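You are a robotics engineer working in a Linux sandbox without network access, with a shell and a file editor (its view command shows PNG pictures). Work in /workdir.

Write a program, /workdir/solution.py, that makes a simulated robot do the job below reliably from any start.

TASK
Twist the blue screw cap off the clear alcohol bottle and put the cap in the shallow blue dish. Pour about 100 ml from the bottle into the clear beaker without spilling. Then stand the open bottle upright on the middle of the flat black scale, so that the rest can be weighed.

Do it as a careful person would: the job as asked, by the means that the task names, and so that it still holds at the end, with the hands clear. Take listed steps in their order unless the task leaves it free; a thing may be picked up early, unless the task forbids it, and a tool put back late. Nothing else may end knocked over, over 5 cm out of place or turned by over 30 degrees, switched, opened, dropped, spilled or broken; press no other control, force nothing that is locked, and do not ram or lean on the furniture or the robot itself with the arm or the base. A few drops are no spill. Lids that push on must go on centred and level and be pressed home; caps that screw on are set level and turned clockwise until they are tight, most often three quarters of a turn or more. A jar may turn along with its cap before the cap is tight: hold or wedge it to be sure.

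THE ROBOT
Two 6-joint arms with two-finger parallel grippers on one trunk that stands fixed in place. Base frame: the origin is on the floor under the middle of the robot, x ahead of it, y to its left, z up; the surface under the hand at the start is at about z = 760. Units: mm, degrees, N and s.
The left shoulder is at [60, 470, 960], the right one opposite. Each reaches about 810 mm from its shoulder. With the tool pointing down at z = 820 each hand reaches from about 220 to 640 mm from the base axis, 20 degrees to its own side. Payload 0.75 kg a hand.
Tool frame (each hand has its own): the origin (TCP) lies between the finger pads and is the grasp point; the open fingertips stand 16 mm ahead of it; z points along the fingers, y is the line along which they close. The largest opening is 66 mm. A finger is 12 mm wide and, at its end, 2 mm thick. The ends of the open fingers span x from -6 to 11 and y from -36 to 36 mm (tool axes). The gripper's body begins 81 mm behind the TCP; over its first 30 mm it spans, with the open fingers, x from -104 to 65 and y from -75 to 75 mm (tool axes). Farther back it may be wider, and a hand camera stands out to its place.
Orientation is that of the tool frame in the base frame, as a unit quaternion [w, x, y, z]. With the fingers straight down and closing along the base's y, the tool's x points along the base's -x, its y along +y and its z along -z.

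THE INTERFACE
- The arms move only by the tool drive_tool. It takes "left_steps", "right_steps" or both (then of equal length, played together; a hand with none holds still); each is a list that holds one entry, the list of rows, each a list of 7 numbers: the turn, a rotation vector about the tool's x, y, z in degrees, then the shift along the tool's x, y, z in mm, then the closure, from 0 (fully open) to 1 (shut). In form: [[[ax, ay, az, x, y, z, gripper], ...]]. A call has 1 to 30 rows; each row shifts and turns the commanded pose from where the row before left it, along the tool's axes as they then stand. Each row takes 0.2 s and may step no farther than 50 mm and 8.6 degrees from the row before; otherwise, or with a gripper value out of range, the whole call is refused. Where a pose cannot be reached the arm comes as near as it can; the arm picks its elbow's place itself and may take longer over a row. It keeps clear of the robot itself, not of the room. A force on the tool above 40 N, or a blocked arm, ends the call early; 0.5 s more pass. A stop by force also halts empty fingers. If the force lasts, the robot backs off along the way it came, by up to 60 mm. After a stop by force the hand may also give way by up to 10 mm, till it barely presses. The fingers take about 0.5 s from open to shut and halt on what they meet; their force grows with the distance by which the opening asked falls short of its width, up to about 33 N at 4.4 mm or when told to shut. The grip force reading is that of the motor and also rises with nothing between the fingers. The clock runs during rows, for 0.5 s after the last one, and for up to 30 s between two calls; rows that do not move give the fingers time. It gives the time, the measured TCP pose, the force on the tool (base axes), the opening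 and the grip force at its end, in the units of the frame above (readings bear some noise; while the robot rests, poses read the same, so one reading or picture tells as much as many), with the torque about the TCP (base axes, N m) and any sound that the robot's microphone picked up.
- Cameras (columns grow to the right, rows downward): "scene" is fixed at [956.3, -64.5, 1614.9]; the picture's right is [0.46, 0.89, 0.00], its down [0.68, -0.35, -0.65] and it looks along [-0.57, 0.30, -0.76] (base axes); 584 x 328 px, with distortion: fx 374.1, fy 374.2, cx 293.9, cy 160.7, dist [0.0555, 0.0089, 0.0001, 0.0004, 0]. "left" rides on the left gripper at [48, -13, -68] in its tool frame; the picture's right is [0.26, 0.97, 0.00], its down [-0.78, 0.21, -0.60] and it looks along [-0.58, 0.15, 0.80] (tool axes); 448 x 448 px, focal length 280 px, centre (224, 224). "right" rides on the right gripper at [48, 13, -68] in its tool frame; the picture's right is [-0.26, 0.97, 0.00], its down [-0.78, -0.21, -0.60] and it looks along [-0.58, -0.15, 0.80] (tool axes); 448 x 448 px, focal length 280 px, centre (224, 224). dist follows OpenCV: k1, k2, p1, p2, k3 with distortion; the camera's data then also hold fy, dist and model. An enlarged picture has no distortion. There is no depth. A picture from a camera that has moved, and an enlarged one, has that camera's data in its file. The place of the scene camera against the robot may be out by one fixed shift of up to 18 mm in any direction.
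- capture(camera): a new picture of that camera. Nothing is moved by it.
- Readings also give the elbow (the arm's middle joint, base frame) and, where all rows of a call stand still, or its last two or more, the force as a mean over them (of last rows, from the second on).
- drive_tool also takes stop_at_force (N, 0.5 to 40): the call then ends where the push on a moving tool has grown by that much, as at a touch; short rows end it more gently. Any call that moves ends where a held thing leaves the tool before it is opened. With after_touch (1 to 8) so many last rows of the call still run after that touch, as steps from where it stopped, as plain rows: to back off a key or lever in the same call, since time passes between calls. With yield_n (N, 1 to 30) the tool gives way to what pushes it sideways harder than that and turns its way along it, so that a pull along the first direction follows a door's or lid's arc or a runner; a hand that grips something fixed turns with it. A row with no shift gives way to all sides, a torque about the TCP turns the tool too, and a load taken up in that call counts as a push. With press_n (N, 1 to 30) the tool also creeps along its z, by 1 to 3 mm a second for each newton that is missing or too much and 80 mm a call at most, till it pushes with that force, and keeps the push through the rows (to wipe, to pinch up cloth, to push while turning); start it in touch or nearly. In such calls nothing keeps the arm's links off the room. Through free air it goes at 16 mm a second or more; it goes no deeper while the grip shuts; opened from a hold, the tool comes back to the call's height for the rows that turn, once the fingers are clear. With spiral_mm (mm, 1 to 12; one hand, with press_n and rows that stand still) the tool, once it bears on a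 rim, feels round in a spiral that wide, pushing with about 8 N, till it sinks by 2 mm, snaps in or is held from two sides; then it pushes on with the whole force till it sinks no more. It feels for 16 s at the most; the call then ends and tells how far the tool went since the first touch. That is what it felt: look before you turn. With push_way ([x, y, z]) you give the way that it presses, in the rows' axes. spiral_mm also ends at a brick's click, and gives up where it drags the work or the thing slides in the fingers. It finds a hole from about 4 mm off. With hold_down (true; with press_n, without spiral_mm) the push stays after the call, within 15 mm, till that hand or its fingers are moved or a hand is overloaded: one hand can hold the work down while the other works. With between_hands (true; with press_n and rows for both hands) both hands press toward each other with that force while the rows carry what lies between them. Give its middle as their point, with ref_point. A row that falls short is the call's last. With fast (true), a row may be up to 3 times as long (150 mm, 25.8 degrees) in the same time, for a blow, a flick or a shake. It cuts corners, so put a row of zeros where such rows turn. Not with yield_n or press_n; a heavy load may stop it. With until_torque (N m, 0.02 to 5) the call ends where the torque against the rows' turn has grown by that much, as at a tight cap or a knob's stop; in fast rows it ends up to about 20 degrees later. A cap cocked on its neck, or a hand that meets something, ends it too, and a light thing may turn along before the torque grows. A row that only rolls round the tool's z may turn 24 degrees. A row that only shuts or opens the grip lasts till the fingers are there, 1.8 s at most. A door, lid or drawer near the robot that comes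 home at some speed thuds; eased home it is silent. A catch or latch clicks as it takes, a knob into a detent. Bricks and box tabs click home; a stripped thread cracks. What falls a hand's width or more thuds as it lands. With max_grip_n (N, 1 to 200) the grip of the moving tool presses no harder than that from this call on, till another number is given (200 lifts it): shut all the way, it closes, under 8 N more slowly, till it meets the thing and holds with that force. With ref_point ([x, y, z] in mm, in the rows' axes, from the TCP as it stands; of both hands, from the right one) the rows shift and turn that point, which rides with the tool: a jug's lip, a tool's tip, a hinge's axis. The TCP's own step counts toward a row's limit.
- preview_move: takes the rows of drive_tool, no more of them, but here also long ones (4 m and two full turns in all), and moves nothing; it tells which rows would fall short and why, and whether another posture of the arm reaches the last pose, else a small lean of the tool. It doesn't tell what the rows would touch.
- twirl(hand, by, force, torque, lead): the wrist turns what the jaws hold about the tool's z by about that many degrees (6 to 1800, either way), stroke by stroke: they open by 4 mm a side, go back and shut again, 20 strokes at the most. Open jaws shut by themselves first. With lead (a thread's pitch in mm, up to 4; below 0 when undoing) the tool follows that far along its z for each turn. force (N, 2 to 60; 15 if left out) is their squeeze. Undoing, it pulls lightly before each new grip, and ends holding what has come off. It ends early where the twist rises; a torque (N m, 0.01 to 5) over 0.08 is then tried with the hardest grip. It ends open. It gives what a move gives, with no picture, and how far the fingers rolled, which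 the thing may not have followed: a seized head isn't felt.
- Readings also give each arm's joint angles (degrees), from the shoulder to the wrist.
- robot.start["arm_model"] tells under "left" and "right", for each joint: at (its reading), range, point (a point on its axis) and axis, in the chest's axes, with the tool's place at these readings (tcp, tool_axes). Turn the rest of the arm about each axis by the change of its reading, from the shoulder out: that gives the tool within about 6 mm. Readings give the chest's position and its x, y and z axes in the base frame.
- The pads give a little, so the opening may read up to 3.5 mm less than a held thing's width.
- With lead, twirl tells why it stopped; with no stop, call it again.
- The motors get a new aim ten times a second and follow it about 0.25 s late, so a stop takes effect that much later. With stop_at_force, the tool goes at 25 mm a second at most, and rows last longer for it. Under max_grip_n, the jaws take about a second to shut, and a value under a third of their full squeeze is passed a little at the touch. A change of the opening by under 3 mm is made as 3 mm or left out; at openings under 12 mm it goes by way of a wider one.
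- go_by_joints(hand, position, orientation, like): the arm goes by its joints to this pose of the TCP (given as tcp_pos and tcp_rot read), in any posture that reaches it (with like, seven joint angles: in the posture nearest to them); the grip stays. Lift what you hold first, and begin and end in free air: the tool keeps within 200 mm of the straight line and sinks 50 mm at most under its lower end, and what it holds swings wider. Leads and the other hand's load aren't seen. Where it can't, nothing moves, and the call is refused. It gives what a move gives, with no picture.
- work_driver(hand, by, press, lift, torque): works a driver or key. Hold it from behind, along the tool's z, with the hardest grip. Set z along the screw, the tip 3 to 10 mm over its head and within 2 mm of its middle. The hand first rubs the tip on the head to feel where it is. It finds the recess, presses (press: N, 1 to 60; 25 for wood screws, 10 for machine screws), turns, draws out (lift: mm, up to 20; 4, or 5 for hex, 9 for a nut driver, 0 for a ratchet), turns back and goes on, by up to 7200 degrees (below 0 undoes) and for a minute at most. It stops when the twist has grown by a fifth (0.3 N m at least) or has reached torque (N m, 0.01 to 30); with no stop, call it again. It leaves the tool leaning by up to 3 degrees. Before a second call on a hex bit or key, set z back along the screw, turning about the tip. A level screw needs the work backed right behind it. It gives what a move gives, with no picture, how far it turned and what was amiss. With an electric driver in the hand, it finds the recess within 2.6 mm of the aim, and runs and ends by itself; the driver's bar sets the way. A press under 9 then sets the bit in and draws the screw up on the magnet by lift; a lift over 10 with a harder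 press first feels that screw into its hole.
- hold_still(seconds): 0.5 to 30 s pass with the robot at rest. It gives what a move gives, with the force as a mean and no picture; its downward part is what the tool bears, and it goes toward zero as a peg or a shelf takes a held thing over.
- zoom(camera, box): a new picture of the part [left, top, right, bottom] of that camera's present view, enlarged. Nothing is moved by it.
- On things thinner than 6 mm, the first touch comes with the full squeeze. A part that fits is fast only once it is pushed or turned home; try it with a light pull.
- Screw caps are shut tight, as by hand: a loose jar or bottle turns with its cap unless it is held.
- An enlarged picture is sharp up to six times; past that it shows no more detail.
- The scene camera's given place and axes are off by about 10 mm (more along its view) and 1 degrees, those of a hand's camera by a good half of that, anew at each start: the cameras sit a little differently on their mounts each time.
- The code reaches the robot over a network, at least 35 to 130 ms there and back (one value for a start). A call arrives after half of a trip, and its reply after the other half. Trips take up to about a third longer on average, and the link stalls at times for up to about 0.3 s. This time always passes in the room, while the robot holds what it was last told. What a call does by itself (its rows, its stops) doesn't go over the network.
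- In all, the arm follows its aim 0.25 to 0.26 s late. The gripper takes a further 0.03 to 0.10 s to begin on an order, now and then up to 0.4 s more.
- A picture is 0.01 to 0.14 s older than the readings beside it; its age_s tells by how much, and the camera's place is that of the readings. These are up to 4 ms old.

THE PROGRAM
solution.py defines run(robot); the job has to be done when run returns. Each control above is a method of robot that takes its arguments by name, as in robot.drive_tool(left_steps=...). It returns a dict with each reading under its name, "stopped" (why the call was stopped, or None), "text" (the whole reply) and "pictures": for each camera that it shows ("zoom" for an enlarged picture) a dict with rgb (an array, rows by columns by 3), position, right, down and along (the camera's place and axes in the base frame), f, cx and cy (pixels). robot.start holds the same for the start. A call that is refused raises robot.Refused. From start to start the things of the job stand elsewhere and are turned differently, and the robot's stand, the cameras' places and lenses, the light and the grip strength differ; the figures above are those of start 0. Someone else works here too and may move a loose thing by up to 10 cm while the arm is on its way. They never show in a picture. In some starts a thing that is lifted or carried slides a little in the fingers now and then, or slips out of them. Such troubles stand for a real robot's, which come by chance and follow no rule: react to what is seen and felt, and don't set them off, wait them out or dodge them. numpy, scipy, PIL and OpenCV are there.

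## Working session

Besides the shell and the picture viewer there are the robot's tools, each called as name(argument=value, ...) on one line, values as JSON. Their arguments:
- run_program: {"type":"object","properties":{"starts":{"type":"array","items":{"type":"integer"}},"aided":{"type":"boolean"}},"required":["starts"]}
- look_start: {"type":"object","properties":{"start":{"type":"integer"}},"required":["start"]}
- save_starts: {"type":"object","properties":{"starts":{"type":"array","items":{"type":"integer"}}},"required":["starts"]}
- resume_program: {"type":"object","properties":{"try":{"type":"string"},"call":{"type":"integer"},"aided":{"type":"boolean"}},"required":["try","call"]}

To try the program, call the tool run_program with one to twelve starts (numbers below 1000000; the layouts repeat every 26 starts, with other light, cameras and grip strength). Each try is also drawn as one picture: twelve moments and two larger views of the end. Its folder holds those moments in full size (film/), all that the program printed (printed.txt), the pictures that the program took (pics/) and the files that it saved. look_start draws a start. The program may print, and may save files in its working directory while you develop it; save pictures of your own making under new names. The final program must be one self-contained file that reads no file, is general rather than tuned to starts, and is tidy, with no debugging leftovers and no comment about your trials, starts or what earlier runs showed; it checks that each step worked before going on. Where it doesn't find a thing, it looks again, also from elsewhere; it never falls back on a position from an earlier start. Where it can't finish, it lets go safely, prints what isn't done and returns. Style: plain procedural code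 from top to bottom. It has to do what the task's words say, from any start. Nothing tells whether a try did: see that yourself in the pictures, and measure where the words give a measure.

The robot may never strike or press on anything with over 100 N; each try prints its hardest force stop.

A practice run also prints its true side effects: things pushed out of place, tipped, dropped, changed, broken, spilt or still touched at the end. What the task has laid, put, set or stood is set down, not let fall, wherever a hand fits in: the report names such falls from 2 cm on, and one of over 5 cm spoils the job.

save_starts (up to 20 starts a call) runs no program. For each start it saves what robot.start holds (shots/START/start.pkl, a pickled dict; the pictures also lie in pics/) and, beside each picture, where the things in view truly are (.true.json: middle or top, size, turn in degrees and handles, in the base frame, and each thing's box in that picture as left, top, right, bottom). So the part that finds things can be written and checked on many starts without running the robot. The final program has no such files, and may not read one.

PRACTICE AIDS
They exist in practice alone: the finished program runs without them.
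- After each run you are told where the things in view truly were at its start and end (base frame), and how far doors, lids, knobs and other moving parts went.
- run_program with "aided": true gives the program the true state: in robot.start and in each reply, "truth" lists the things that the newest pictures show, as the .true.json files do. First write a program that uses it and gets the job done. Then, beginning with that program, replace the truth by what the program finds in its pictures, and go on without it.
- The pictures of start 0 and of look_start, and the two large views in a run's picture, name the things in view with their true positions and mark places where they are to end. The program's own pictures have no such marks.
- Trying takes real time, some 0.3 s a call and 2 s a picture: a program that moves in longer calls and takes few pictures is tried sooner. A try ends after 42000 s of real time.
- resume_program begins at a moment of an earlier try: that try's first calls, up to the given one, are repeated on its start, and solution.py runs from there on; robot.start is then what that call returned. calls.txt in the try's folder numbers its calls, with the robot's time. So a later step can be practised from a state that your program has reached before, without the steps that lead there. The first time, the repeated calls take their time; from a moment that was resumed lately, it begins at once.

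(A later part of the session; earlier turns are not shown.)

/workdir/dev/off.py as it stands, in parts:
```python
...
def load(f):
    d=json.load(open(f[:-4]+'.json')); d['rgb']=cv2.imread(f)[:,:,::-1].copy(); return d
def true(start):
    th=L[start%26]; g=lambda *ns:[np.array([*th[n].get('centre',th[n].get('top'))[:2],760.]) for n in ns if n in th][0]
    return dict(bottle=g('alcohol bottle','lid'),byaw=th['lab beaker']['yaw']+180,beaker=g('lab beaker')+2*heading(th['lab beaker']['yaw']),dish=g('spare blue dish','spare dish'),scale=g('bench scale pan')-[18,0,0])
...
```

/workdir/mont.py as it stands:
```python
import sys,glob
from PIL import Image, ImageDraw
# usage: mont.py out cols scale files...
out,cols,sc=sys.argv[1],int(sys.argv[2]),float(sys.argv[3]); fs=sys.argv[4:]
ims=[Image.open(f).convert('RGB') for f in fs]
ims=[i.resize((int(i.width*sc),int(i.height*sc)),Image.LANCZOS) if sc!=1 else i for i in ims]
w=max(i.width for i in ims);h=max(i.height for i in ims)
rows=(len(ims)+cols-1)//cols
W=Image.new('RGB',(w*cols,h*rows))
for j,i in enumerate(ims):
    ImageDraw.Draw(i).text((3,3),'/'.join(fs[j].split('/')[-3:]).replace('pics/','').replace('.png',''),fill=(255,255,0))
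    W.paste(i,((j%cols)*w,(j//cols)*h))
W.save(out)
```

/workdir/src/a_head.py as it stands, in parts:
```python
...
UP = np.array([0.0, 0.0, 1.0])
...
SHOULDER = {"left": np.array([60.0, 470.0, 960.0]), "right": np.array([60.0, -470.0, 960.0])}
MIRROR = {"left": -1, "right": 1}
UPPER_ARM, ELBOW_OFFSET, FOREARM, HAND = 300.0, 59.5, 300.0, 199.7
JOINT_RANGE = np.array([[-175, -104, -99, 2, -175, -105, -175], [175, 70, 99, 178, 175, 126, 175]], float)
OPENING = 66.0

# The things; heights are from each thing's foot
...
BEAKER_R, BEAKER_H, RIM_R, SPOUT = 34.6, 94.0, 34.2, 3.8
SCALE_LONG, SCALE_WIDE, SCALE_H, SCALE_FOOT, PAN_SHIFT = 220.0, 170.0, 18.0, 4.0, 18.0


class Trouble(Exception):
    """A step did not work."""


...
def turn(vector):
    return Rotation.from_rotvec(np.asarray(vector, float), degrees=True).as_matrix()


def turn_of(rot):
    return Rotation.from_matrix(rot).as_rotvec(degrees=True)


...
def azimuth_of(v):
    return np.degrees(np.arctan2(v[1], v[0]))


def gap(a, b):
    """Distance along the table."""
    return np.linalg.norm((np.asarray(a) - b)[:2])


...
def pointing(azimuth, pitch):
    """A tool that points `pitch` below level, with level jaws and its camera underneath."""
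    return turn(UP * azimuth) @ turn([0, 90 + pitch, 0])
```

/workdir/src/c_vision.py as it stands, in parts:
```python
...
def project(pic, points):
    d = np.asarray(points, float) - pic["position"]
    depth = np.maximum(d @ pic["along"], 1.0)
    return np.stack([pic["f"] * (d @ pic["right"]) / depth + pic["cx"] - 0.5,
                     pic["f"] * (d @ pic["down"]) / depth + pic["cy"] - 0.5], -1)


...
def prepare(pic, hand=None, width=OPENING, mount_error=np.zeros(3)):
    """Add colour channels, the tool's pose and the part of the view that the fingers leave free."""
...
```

```bash
cd /workdir; cat dev/e7.py dev/e8.py dev/e9.py; python3 -c "
import json
d=json.load(open('shots/0/pics/000_scene.true.json'))
for t in d['things']: print({k:v for k,v in t.items() if k!='box'})
"
```

```text
def run(robot):
    init(robot); S.grip['right']=1.0; h='left'
    OFF['left']=np.array([-2.8,-1,2.5]); OFF['right']=np.array([-9,4.8,-1.5])
    roll(h,160,0.25); move(h,g=1,n=1,tag='shut'); roll(h,-320,1); move(h,g=0.25,n=1,tag='open')
    roll(h,320,0.25); move(h,g=1,n=1,tag='shut'); roll(h,-160,1)
    p,R=pose(S.r,h)
    go(h,[(p-R[:,2]*50,R)],step=8); show('right'); tru()
    robot.capture(camera='left'); robot.capture(camera='right')
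    d=np.array([553,20,764.]); az=np.degrees(np.arctan2(d[1]-470,d[0]-60)); R=toolR(az,55)
    go(h,[(p+UP*90,pose(S.r,h)[1]),(d+UP*250,R),(d+UP*100,R)],step=30); robot.capture(camera='left')
    for z in (45,35,25,15):
        go(h,[(d+UP*z,R)],step=8); tru()
    robot.capture(camera='left')
    move(h,g=0.3,n=1,tag='open'); tru()
    go(h,[(d+UP*100,R),(d+UP*250+[-60,100,0],R)]); tru()
    robot.capture(camera='left')
    print([t for t in robot.capture(camera='scene')['truth'] if t['name'] in('lab beaker','alcohol bottle')])
def zoomto(cam,c,hh):
    return zoom_at(c,hh,cam)
def run(robot):
    init(robot); S.grip['right']=1.0; S.grip['left']=0.0
    OFF['left']=np.array([-2.8,-1,2.5]); OFF['right']=np.array([-9,4.8,-1.5])
    k=np.array([531,-111,760.]); h='right'
    p,R=pose(S.r,h); up=unit([2/57.3,-3/57.3,1]); B=tilt_to(UP,up)
    lipT=np.array([-77.,0,-14]); RB=R.T@B   # bottle frame in tool
    go(h,[(p+UP*60,R)],step=10); tru()
    psi=-10; d=rotv([0,0,psi])@[1,0,0]; ax=np.cross(UP,d)
    R0=B@toolR(45,4)
    def posefor(th,lip):
        R=rotv(ax*th)@R0; axis=R@RB[:,2]; low=unit(d-axis*(d@axis))
        return lip-14*low-R@lipT,R
    lip=k+UP*(95+55)-d*12
    go(h,[posefor(0,lip-d*70+UP*75),posefor(25,lip-d*35+UP*45),posefor(45,lip+UP*15)],step=15); tru()
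    p,R=aim_R('left',k+[-70,215,180],k+UP*110)
    jump('left',p,R)
    robot.capture(camera='left'); robot.capture(camera='right'); zoom_at(k+UP*100,150)
    print(S.r['text'][-300:])
def run(robot):
    init(robot); S.grip['right']=1.0; S.grip['left']=0.0
    S.edge={k:EDGE0.copy() for k in SH}
    k=np.array([531,-111,760.]); h='right'
    move('left',g=0,n=1)
    psi=-10; d=rotv([0,0,psi])@[1,0,0]; ax=np.cross(UP,d)
    p0,R0=pose(S.r,h); lip0=np.array([514,-97.4,919]); 
    def posefor(th,lip):
        T=rotv(ax*(th-46)); return lip+T@(p0-lip0),T@R0
    lip=k+UP*(95+65)-d*10
    reach(h,*posefor(46,lip+UP*20),tries=2)
    for th in (52,55,58,61,64,67,70,73,76):
        go(h,[posefor(th,lip-UP*max(th-55,0)*1.5)],turn=1,step=5,tag=f'th{th}')
        r=robot.zoom(camera='left',box=[120,80,360,320]); b=truth('alcohol bottle',r); print('  ',b['centre'],b['tilt'])
        if th in(64,70): robot.capture(camera='scene')
        S.r=robot.hold_still(seconds=1.5)
        robot.zoom(camera='left',box=[120,80,360,320])
    go(h,[posefor(60,lip),posefor(46,lip+UP*20)],turn=3)
    robot.zoom(camera='left',box=[120,80,360,320]); print(robot.capture(camera='left')['truth'][:3])
{'name': 'alcohol bottle', 'centre': [525.0, 174.0, 854.0], 'size': [68.0, 68.0, 188.0], 'yaw': -119.0, 'tilt': 0, 'foot_top_z': [760.0, 948.0]}
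{'name': 'spare dish', 'top': [569.0, 20.0, 764.0], 'size': [78.0, 78.0], 'yaw': -90.0}
{'name': 'lab beaker', 'centre': [549.0, -118.0, 807.0], 'size': [75.0, 71.0, 95.0], 'yaw': -90.0, 'tilt': 0, 'foot_top_z': [760.0, 855.0]}
{'name': 'bench scale pan', 'top': [392.0, -70.0, 778.0], 'size': [146.0, 140.0], 'yaw': -90.0}
{'name': 'bench scale tare button', 'centre': [288.0, -125.0, 779.0], 'handles': [[288.0, -125.0, 781.0]], 'moves': 'slides', 'axis': [0.0, 0.0, -1.0], 'now': -0.0, 'shut_open': [0.0, 2.0]}
{'name': 'bench scale', 'centre': [374.0, -70.0, 769.0], 'size': [170.0, 220.0, 18.0], 'yaw': -90.0, 'tilt': 0, 'foot_top_z': [760.0, 778.0]}
{'name': 'zero button', 'centre': [253.0, 108.0, 808.0], 'handles': [[253.0, 108.0, 812.0]], 'moves': 'slides', 'axis': [0.0, 0.0, -1.0], 'now': -0.0, 'shut_open': [0.0, 4.0]}
{'name': 'count button', 'centre': [253.0, 148.0, 810.0], 'handles': [[253.0, 148.0, 814.0]], 'moves': 'slides', 'axis': [0.0, 0.0, -1.0], 'now': -0.0, 'shut_open': [0.0, 6.0]}
{'name': 'lid', 'centre': [525.0, 174.0, 943.0], 'size': [34.0, 34.0, 16.0], 'yaw': -119.0, 'tilt': 0, 'foot_top_z': [935.0, 951.0]}
{'name': 'lens cleaning brush', 'centre': [500.0, -225.0, 776.0], 'size': [210.0, 9.0, 8.0], 'yaw': 2.0, 'tilt': 0, 'foot_top_z': [772.0, 780.0]}
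{'name': 'spare blue dish', 'centre': [569.0, 20.0, 772.0], 'size': [123.0, 120.0, 25.0], 'yaw': -90.0, 'tilt': 0, 'foot_top_z': [760.0, 785.0]}
{'name': 'greased lens barrel', 'centre': [442.0, -420.0, 872.0], 'size': [24.0, 24.0, 36.0], 'yaw': -136.0, 'tilt': 0, 'foot_top_z': [854.0, 890.0]}
{'name': 'grease pump', 'centre': [701.0, -80.0, 938.0], 'handles': [[730.0, -80.0, 947.0]], 'moves': 'slides', 'axis': [0.0, 0.0, -1.0], 'now': -0.0, 'shut_open': [0.0, 13.0]}
{'name': 'tester power switch', 'centre': [430.0, 400.0, 825.0], 'handles': [[421.0, 400.0, 828.0], [439.0, 400.0, 828.0]], 'moves': 'turns', 'axis': [0.0, -1.0, 0.0], 'pivot': [430.0, 400.0, 824.0], 'now': 0.0, 'shut_open': [0.0, 24.0]}
{'name': 'test button', 'centre': [430.0, 285.0, 828.0], 'handles': [[430.0, 285.0, 832.0]], 'moves': 'slides', 'axis': [0.0, 0.0, -1.0], 'now': -0.0, 'shut_open': [0.0, 4.0]}
{'name': 'greased lens barrel', 'centre': [487.0, -410.0, 872.0], 'size': [24.0, 24.0, 36.0], 'yaw': 154.0, 'tilt': 0, 'foot_top_z': [854.0, 890.0]}
```

View /workdir/start0/pics/000_scene.png

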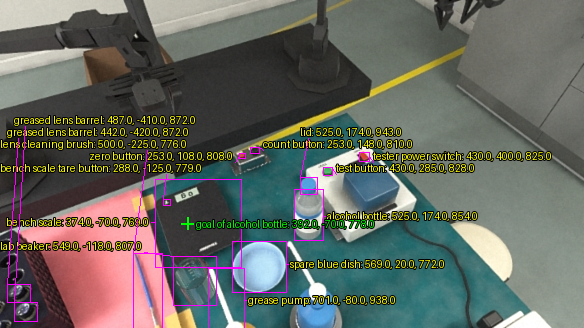

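```bash
cd /workdir; python3 mont.py /tmp/m.png 4 0.9 runs/019_start52/pics/00[2478]_*.png runs/019_start52/pics/01[0347]_*.png; ls shots/0/pics; python3 mont.py /tmp/n.png 3 1 shots/{0,3,8,12,14,20}/pics/000_scene.png
```

```text
000_left.json
000_left.png
000_left.true.json
000_right.json
000_right.png
000_right.true.json
000_scene.json
000_scene.png
000_scene.true.json
```

View /tmp/m.png

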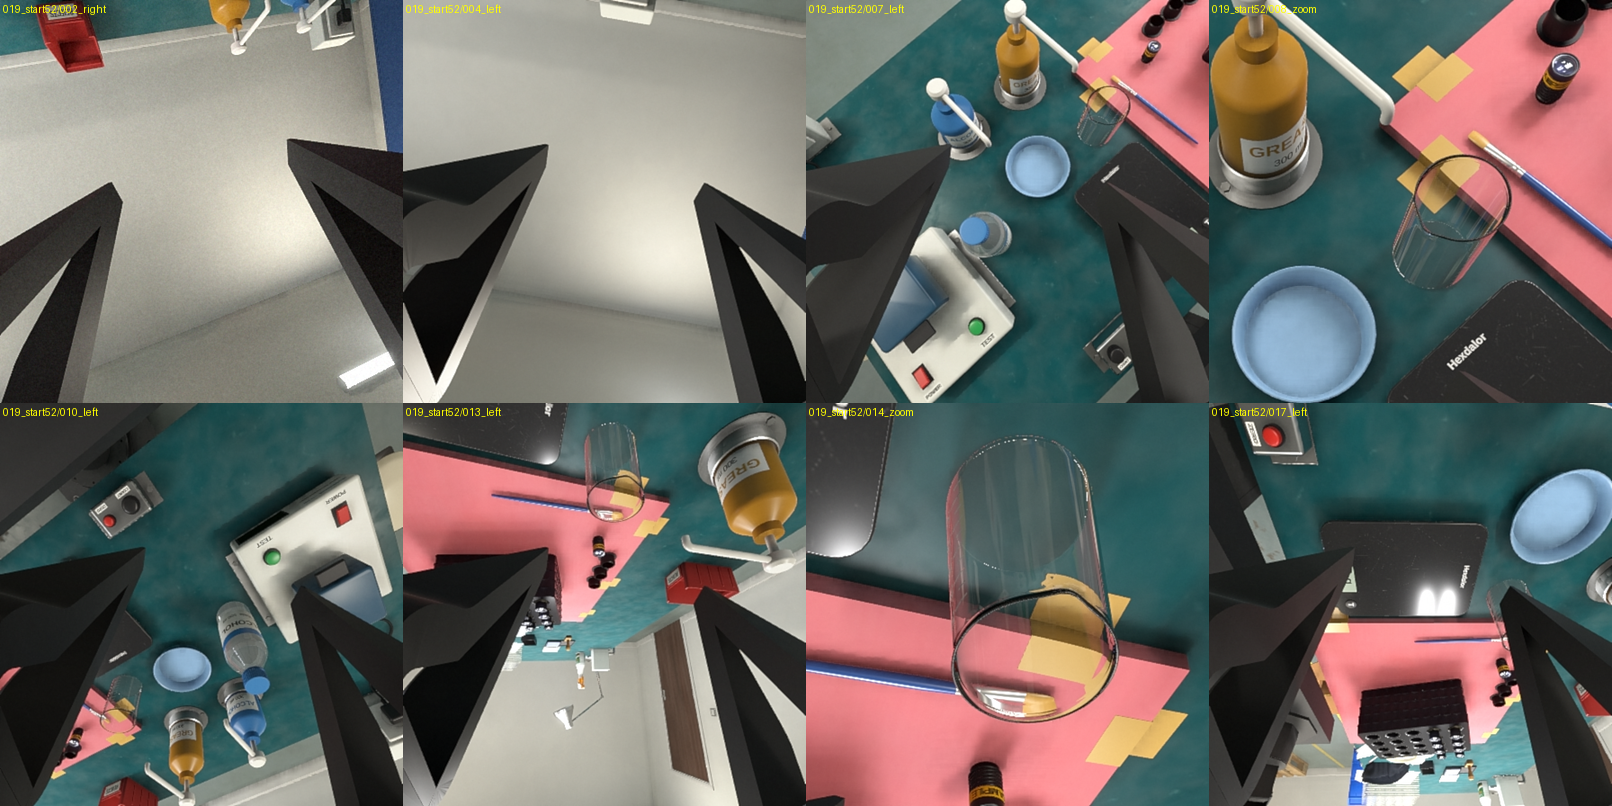

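View /tmp/n.png

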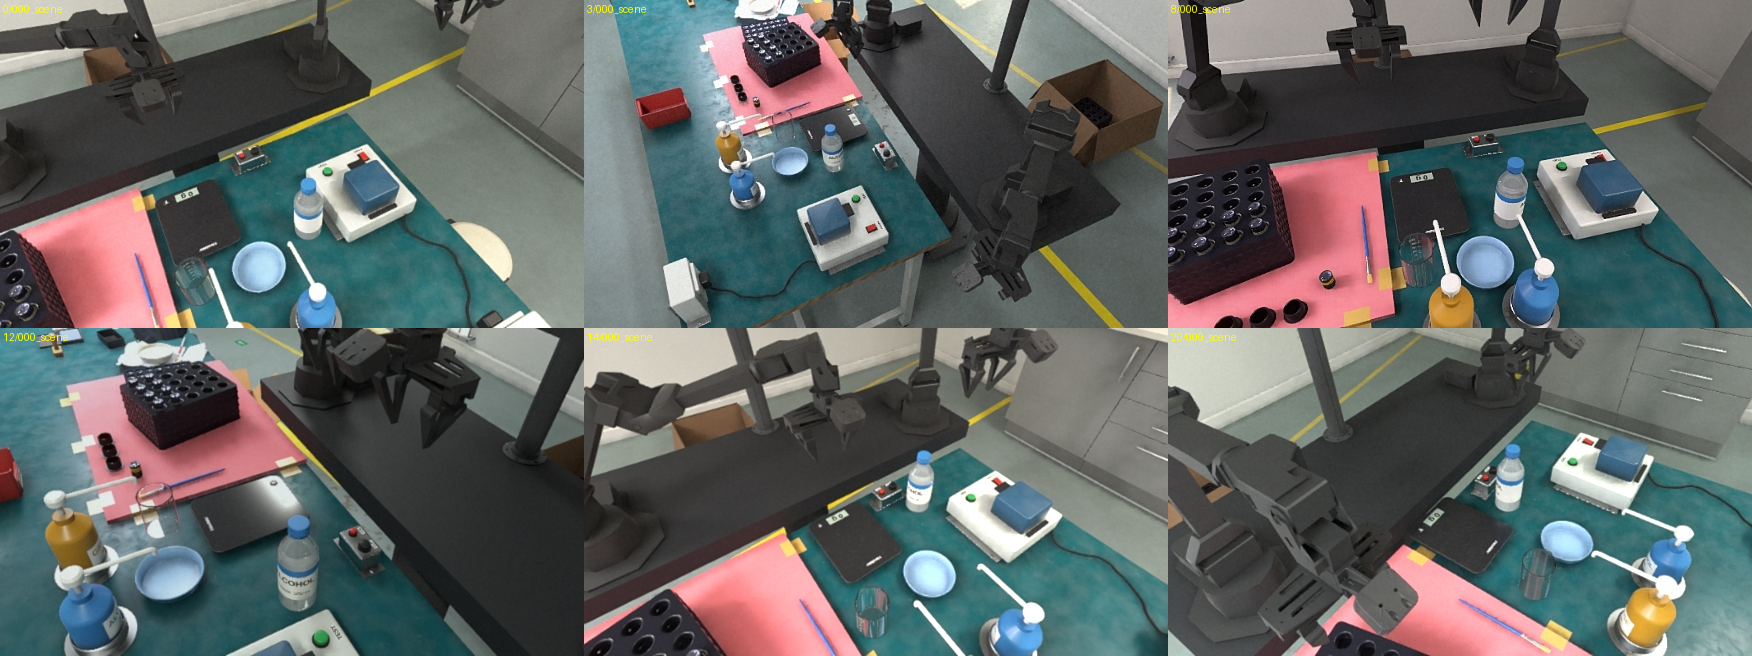

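```bash
cd /workdir; python3 -c "
import json,numpy as np,glob
np.set_printoptions(precision=0,suppress=True,linewidth=200)
P=[]
for i in range(40):
    d=json.load(open(f'shots/{i}/pics/000_scene.json')); t={x['name']:x for x in json.load(open(f'shots/{i}/pics/000_scene.true.json'))['things']}
    print(i,np.array(d['position']),round(d['f']),[n for n in ('alcohol bottle','lab beaker','spare blue dish','bench scale') if n not in t],end=' | ')
print(); print(d)
for f in glob.glob('runs/0*/pics/*zoom.json')[:400:25]:
    import cv2; print(cv2.imread(f[:-4]+'png').shape,end='')
"; cat runs/019_start52/calls.txt | head -20; python3 -c "
import pickle,numpy as np
S=[pickle.load(open(f'/workdir/shots/{i}/start.pkl','rb')) for i in range(40)]
for h in ('left','right'):
    a=np.array([s[h+'_tcp_pos'] for s in S]); print(a.min(0),a.max(0))
print(S[0].keys())"
```

```text
0 [ 956.  -64. 1615.] 374 [] | 1 [ -39.  400. 1501.] 442 [] | 2 [ 695. -574. 1350.] 366 [] | 3 [ 753.  958. 1992.] 442 [] | 4 [ 492.  565. 1484.] 442 [] | 5 [1040.   83. 1361.] 351 ['spare blue dish'] | 6 [ 638. -385. 1527.] 347 [] | 7 [ 950.   96. 1490.] 332 [] | 8 [ 976.  -40. 1450.] 344 ['spare blue dish'] | 9 [ 631.  655. 1329.] 442 [] | 10 [ 802.  -93. 1564.] 321 [] | 11 [ 915.  267. 1439.] 368 ['spare blue dish'] | 12 [ 636.  467. 1452.] 442 ['spare blue dish'] | 13 [ 767. -358. 1550.] 322 [] | 14 [ 779. -250. 1487.] 316 [] | 15 [ 805.   35. 1561.] 326 [] | 16 [  479. -1106.  1949.] 442 [] | 17 [ 738.  482. 1383.] 393 [] | 18 [ 907.  358. 1439.] 374 [] | 19 [ 791. -457. 1520.] 325 [] | 20 [ 663. -586. 1548.] 391 ['spare blue dish', 'bench scale'] | 21 [ 941. -258. 1331.] 359 [] | 22 [ 801. -242. 1529.] 327 [] | 23 [ 850. -530. 1795.] 442 [] | 24 [ 781. -499. 1854.] 442 [] | 25 [ 557. -462. 1509.] 392 ['spare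 blue dish'] | 26 [ 960. -193. 1375.] 376 [] | 27 [ 906.  -27. 1479.] 325 [] | 28 [ 771.  416. 1437.] 442 [] | 29 [1587.  -62. 1897.] 442 ['spare blue dish'] | 30 [ 877.  445. 1343.] 389 ['spare blue dish'] | 31 [ 520.  655. 1390.] 442 [] | 32 [ 739. -392. 1457.] 347 [] | 33 [ 833. -208. 1515.] 319 [] | 34 [ 565. -316. 1574.] 407 ['spare blue dish'] | 35 [ 702.  889. 1638.] 442 ['spare blue dish'] | 36 [ 905. -350. 1856.] 442 [] | 37 [ 670. -518. 1400.] 350 ['spare blue dish'] | 38 [ 782. -703. 1803.] 442 [] | 39 [ 799. -315. 1548.] 323 [] | 
{'position': [799.2, -315.0, 1548.1], 'right': [0.5682, 0.8229, 0.0], 'down': [0.6509, -0.4494, -0.6119], 'along': [-0.5035, 0.3477, -0.7909], 'f': 322.7, 'cx': 293.9, 'cy': 160.7, 'fy': 322.7, 'dist': [0.0555, 0.0089, 0.0001, 0.0004, 0], 'model': 'radial', 'age_s': 0.018}
(448, 448, 3)(448, 448, 3)(448, 448, 3)1 2.3 s go_by_joints
2 2.4 s capture
3 4.3 s go_by_joints
4 4.3 s capture
5 6.9 s go_by_joints
6 6.9 s capture
7 7.0 s zoom
8 9.8 s go_by_joints
9 9.9 s capture
10 9.9 s zoom
11 11.4 s go_by_joints
12 11.5 s capture
13 11.6 s zoom
14 12.9 s go_by_joints
15 12.9 s capture
[ 263.3   59.  1047.7] [ 387.9  749.4 1153.4]
[ 263.9 -469.7 1058.6] [ 396.2  -18.9 1112. ]
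dict_keys(['stopped', 'text', 'time', 'left_tcp_pos', 'left_tcp_rot', 'left_force', 'left_torque', 'left_gripper_width', 'left_finger_force', 'left_joint angles', 'left_elbow', 'right_tcp_pos', 'right_tcp_rot', 'right_force', 'right_torque', 'right_gripper_width', 'right_finger_force', 'right_joint angles', 'right_elbow', 'chest position', 'chest axes', 'pictures', 'arm_model'])
```

```bash
cd /workdir; cat > src/b_motion.py <<'EOF'


# ---------------------------------------------------------------- moving the arms

def pose(hand):
    w, x, y, z = me.reading[hand + "_tcp_rot"]
    return np.array(me.reading[hand + "_tcp_pos"], float), Rotation.from_quat([x, y, z, w]).as_matrix()


def width(hand):
    return me.reading[hand + "_gripper_width"]


def joints_for(hand, pos, rot):
    """The six joint angles of a pose, with the left wrist bent down and the right one up."""
    wrist = pos - HAND * rot[:, 2] - SHOULDER[hand]
    upper, crook = np.hypot(UPPER_ARM, ELBOW_OFFSET), np.arctan2(ELBOW_OFFSET, UPPER_ARM)
    bend = np.arccos(np.clip((wrist @ wrist - upper ** 2 - FOREARM ** 2) / (2 * upper * FOREARM), -1, 1))
    lift = np.arctan2(gap(wrist, 0), wrist[2]) - np.arctan2(FOREARM * np.sin(bend), upper + FOREARM * np.cos(bend))
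    rest = (turn(UP * azimuth_of(wrist)) @ turn([0, np.degrees(lift + bend), 0])).T @ rot
    mirror, bent = MIRROR[hand], -MIRROR[hand]
    return np.degrees([mirror * np.arctan2(wrist[1], wrist[0]), lift - crook, bend + crook,
                       mirror * np.arctan2(bent * rest[1, 2], bent * rest[0, 2]),
                       bent * np.arccos(np.clip(rest[2, 2], -1, 1)),
                       mirror * np.arctan2(bent * rest[2, 1], -bent * rest[2, 0])])


def pose_for(hand, joints):
    about_z = UP * MIRROR[hand]
    upper = turn(about_z * joints[0]) @ turn([0, joints[1], 0])
    fore = upper @ turn([0, joints[2], 0])
    rot = fore @ turn(about_z * joints[3]) @ turn([0, joints[4], 0]) @ turn(about_z * joints[5])
    return SHOULDER[hand] + upper @ [ELBOW_OFFSET, 0, UPPER_ARM] + FOREARM * fore[:, 2] + HAND * rot[:, 2], rot


def reachable(hand, pos, rot, spare=0.0):
    joints = joints_for(hand, pos, rot)
    stretch = np.linalg.norm(pos - HAND * rot[:, 2] - SHOULDER[hand])
    return stretch < LONGEST - spare and np.all((joints > JOINT_RANGE[0] + 3) & (joints < JOINT_RANGE[1] - 3))


def between(start, end, step, degrees):
    """Evenly spaced poses after `start`, up to `end`."""
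    rotation = turn_of(start[1].T @ end[1])
    count = int(np.ceil(max(np.linalg.norm(end[0] - start[0]) / step, np.linalg.norm(rotation) / degrees, 1e-3)))
    return [(start[0] + (end[0] - start[0]) * s, start[1] @ turn(rotation * s)) for s in np.arange(1, count + 1) / count]


def drive(hand, aims, **options):
    """Command these poses, one a row."""
    rows = []
    for pos, rot in aims:
        last_pos, last_rot = me.aim[hand]
        rows.append(np.r_[turn_of(last_rot.T @ rot), last_rot.T @ (pos - last_pos), me.closure[hand]].tolist())
        me.aim[hand] = (pos, rot)
    for first in range(0, len(rows), 30):
        me.reading = me.robot.drive_tool(**{hand + "_steps": [rows[first:first + 30]]}, **options)
        if me.reading["stopped"] or "short" in me.reading["text"]:
            me.aim[hand] = pose(hand)
            raise Trouble(f"the {hand} arm did not get through ({me.reading['stopped'] or 'out of reach'})")


def go(hand, *path, step=25.0, degrees=5.0, learn=True):
    """Pass through poses in straight lines. Each joint is commanded ahead by its slack, which is learnt on the way."""
    waypoints = [pose(hand), *path]
    held, aim = joints_for(hand, *pose(hand)), joints_for(hand, *me.aim[hand])
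    way, aims, (falling, rising) = np.zeros(6), [me.aim[hand]], me.slack[hand]
    for start, end in zip(waypoints, waypoints[1:]):
        for target in between(start, end, step, degrees):
            wanted = joints_for(hand, *target)
            moves = np.abs(wanted - held) > 0.08
            way[moves], held[moves] = np.sign(wanted - held)[moves], wanted[moves]
            aim = np.where(moves, wanted - np.where(way > 0, rising, falling), aim)
            aims += between(aims[-1], pose_for(hand, aim), 45, 8)
    drive(hand, aims[1:])
    if learn:
        lag = joints_for(hand, *pose(hand)) - aim
        rising[way > 0], falling[way < 0] = lag[way > 0], lag[way < 0]


def reach(hand, pos, rot, within=1.5, tries=3, step=25.0):
    for _ in range(tries):
        go(hand, (pos, rot), step=step)
        if np.linalg.norm(pose(hand)[0] - pos) < within and np.linalg.norm(turn_of(pose(hand)[1].T @ rot)) < 1:
            return


def jump(hand, pos, rot):
    """A long move through free air, by the joints."""
    x, y, z, w = Rotation.from_matrix(rot).as_quat().tolist()
    me.reading = me.robot.go_by_joints(hand=hand, position=pos.tolist(), orientation=[w, x, y, z],
                                       like=np.insert(joints_for(hand, pos, rot), 2, 0).tolist())
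    me.aim[hand] = pose(hand) if me.reading["stopped"] else (pos, rot)
    if me.reading["stopped"]:
        raise Trouble(f"the {hand} arm did not get through ({me.reading['stopped']})")


def set_grip(hand, closure):
    me.closure[hand] = closure
    drive(hand, [me.aim[hand]])


def roll(hand, angle):
    pos, rot = me.aim[hand]
    count = int(np.ceil(abs(angle) / 20))
    drive(hand, [(pos, rot @ turn(UP * angle * i / count)) for i in range(1, count + 1)])
EOF
python3 - <<'EOF'
import re
s=open('/workdir/src/a_head.py').read()
s=s.replace('import cv2\n','from types import SimpleNamespace\n\nimport cv2\n')
s=s.replace("UPPER_ARM, ELBOW_OFFSET, FOREARM, HAND = 300.0, 59.5, 300.0, 199.7","UPPER_ARM, ELBOW_OFFSET, FOREARM, HAND, LONGEST = 300.0, 59.5, 300.0, 199.7, 598.0")
s=s.replace("OPENING = 66.0\n","""SLACK = np.array([[0.2, 2.2, 0.75, 0.3, 0.7, 0.3], [-0.2, 0.0, -0.1, -0.3, -0.15, -0.3]])  # lag when falling, rising
OPENING = 66.0
""")
s=s.replace('''class Trouble(Exception):''','''me = SimpleNamespace()  # the robot, its latest reading, its commands and what it has seen


class Trouble(Exception):''').replace("18.0, 4.0, 18.0\n\n\nme","18.0, 4.0, 18.0\n\nme")
open('/workdir/src/a_head.py','w').write(s)
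s=open('/workdir/src/c_vision.py').read()
open('/workdir/src/c_vision.py','w').write(s)
EOF
head -c 300 src/c_vision.py; tail -c 200 src/a_head.py
cat > mk2.sh <<'EOF'
cat src/*.py "$@" > solution.py
EOF
cat > dev/f1.py <<'EOF'


def run(robot):
    me.robot, me.reading = robot, robot.start
    me.aim = {h: pose(h) for h in SHOULDER}; me.closure = dict.fromkeys(SHOULDER, 0.0)
    jump("right", np.array([400., -470, 1050]), pointing(0, 0))
    jump("left", np.array([400., 470, 1130]), pointing(0, 30))
    robot.capture(camera="right"); robot.capture(camera="left")
    pic = prepare(robot.capture(camera="scene")["pictures"]["scene"])
    for x in (370, 570):
        for y in (-200, 0, 200):
            c = np.array([x, y, 830.]); u, v = project(pic, c); h = min(pic["f"] * 190 / ((c - pic["position"]) @ pic["along"]), 163)
            u = np.clip(u, h, 584 - h); v = np.clip(v, h, 328 - h)
            robot.zoom(camera="scene", box=[int(u - h), int(v - h), int(u + h), int(v + h)])
    print(me.reading["left_joint angles"], me.reading["right_joint angles"], me.reading["time"])
EOF
sh mk2.sh dev/f1.py; python3 -c "import solution"
```

```text
# ---------------------------------------------------------------- finding outlines in pictures

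def project(pic, points):
    d = np.asarray(points, float) - pic["position"]
    depth = np.maximum(d @ pic["along"], 1.0)
    return np.stack([pic["f"] * (d @ pic["right"]) / depth + pic["cx"] - 0.5,m(axis), a @ b)))


def pointing(azimuth, pitch):
    """A tool that points `pitch` below level, with level jaws and its camera underneath."""
    return turn(UP * azimuth) @ turn([0, 90 + pitch, 0])
```

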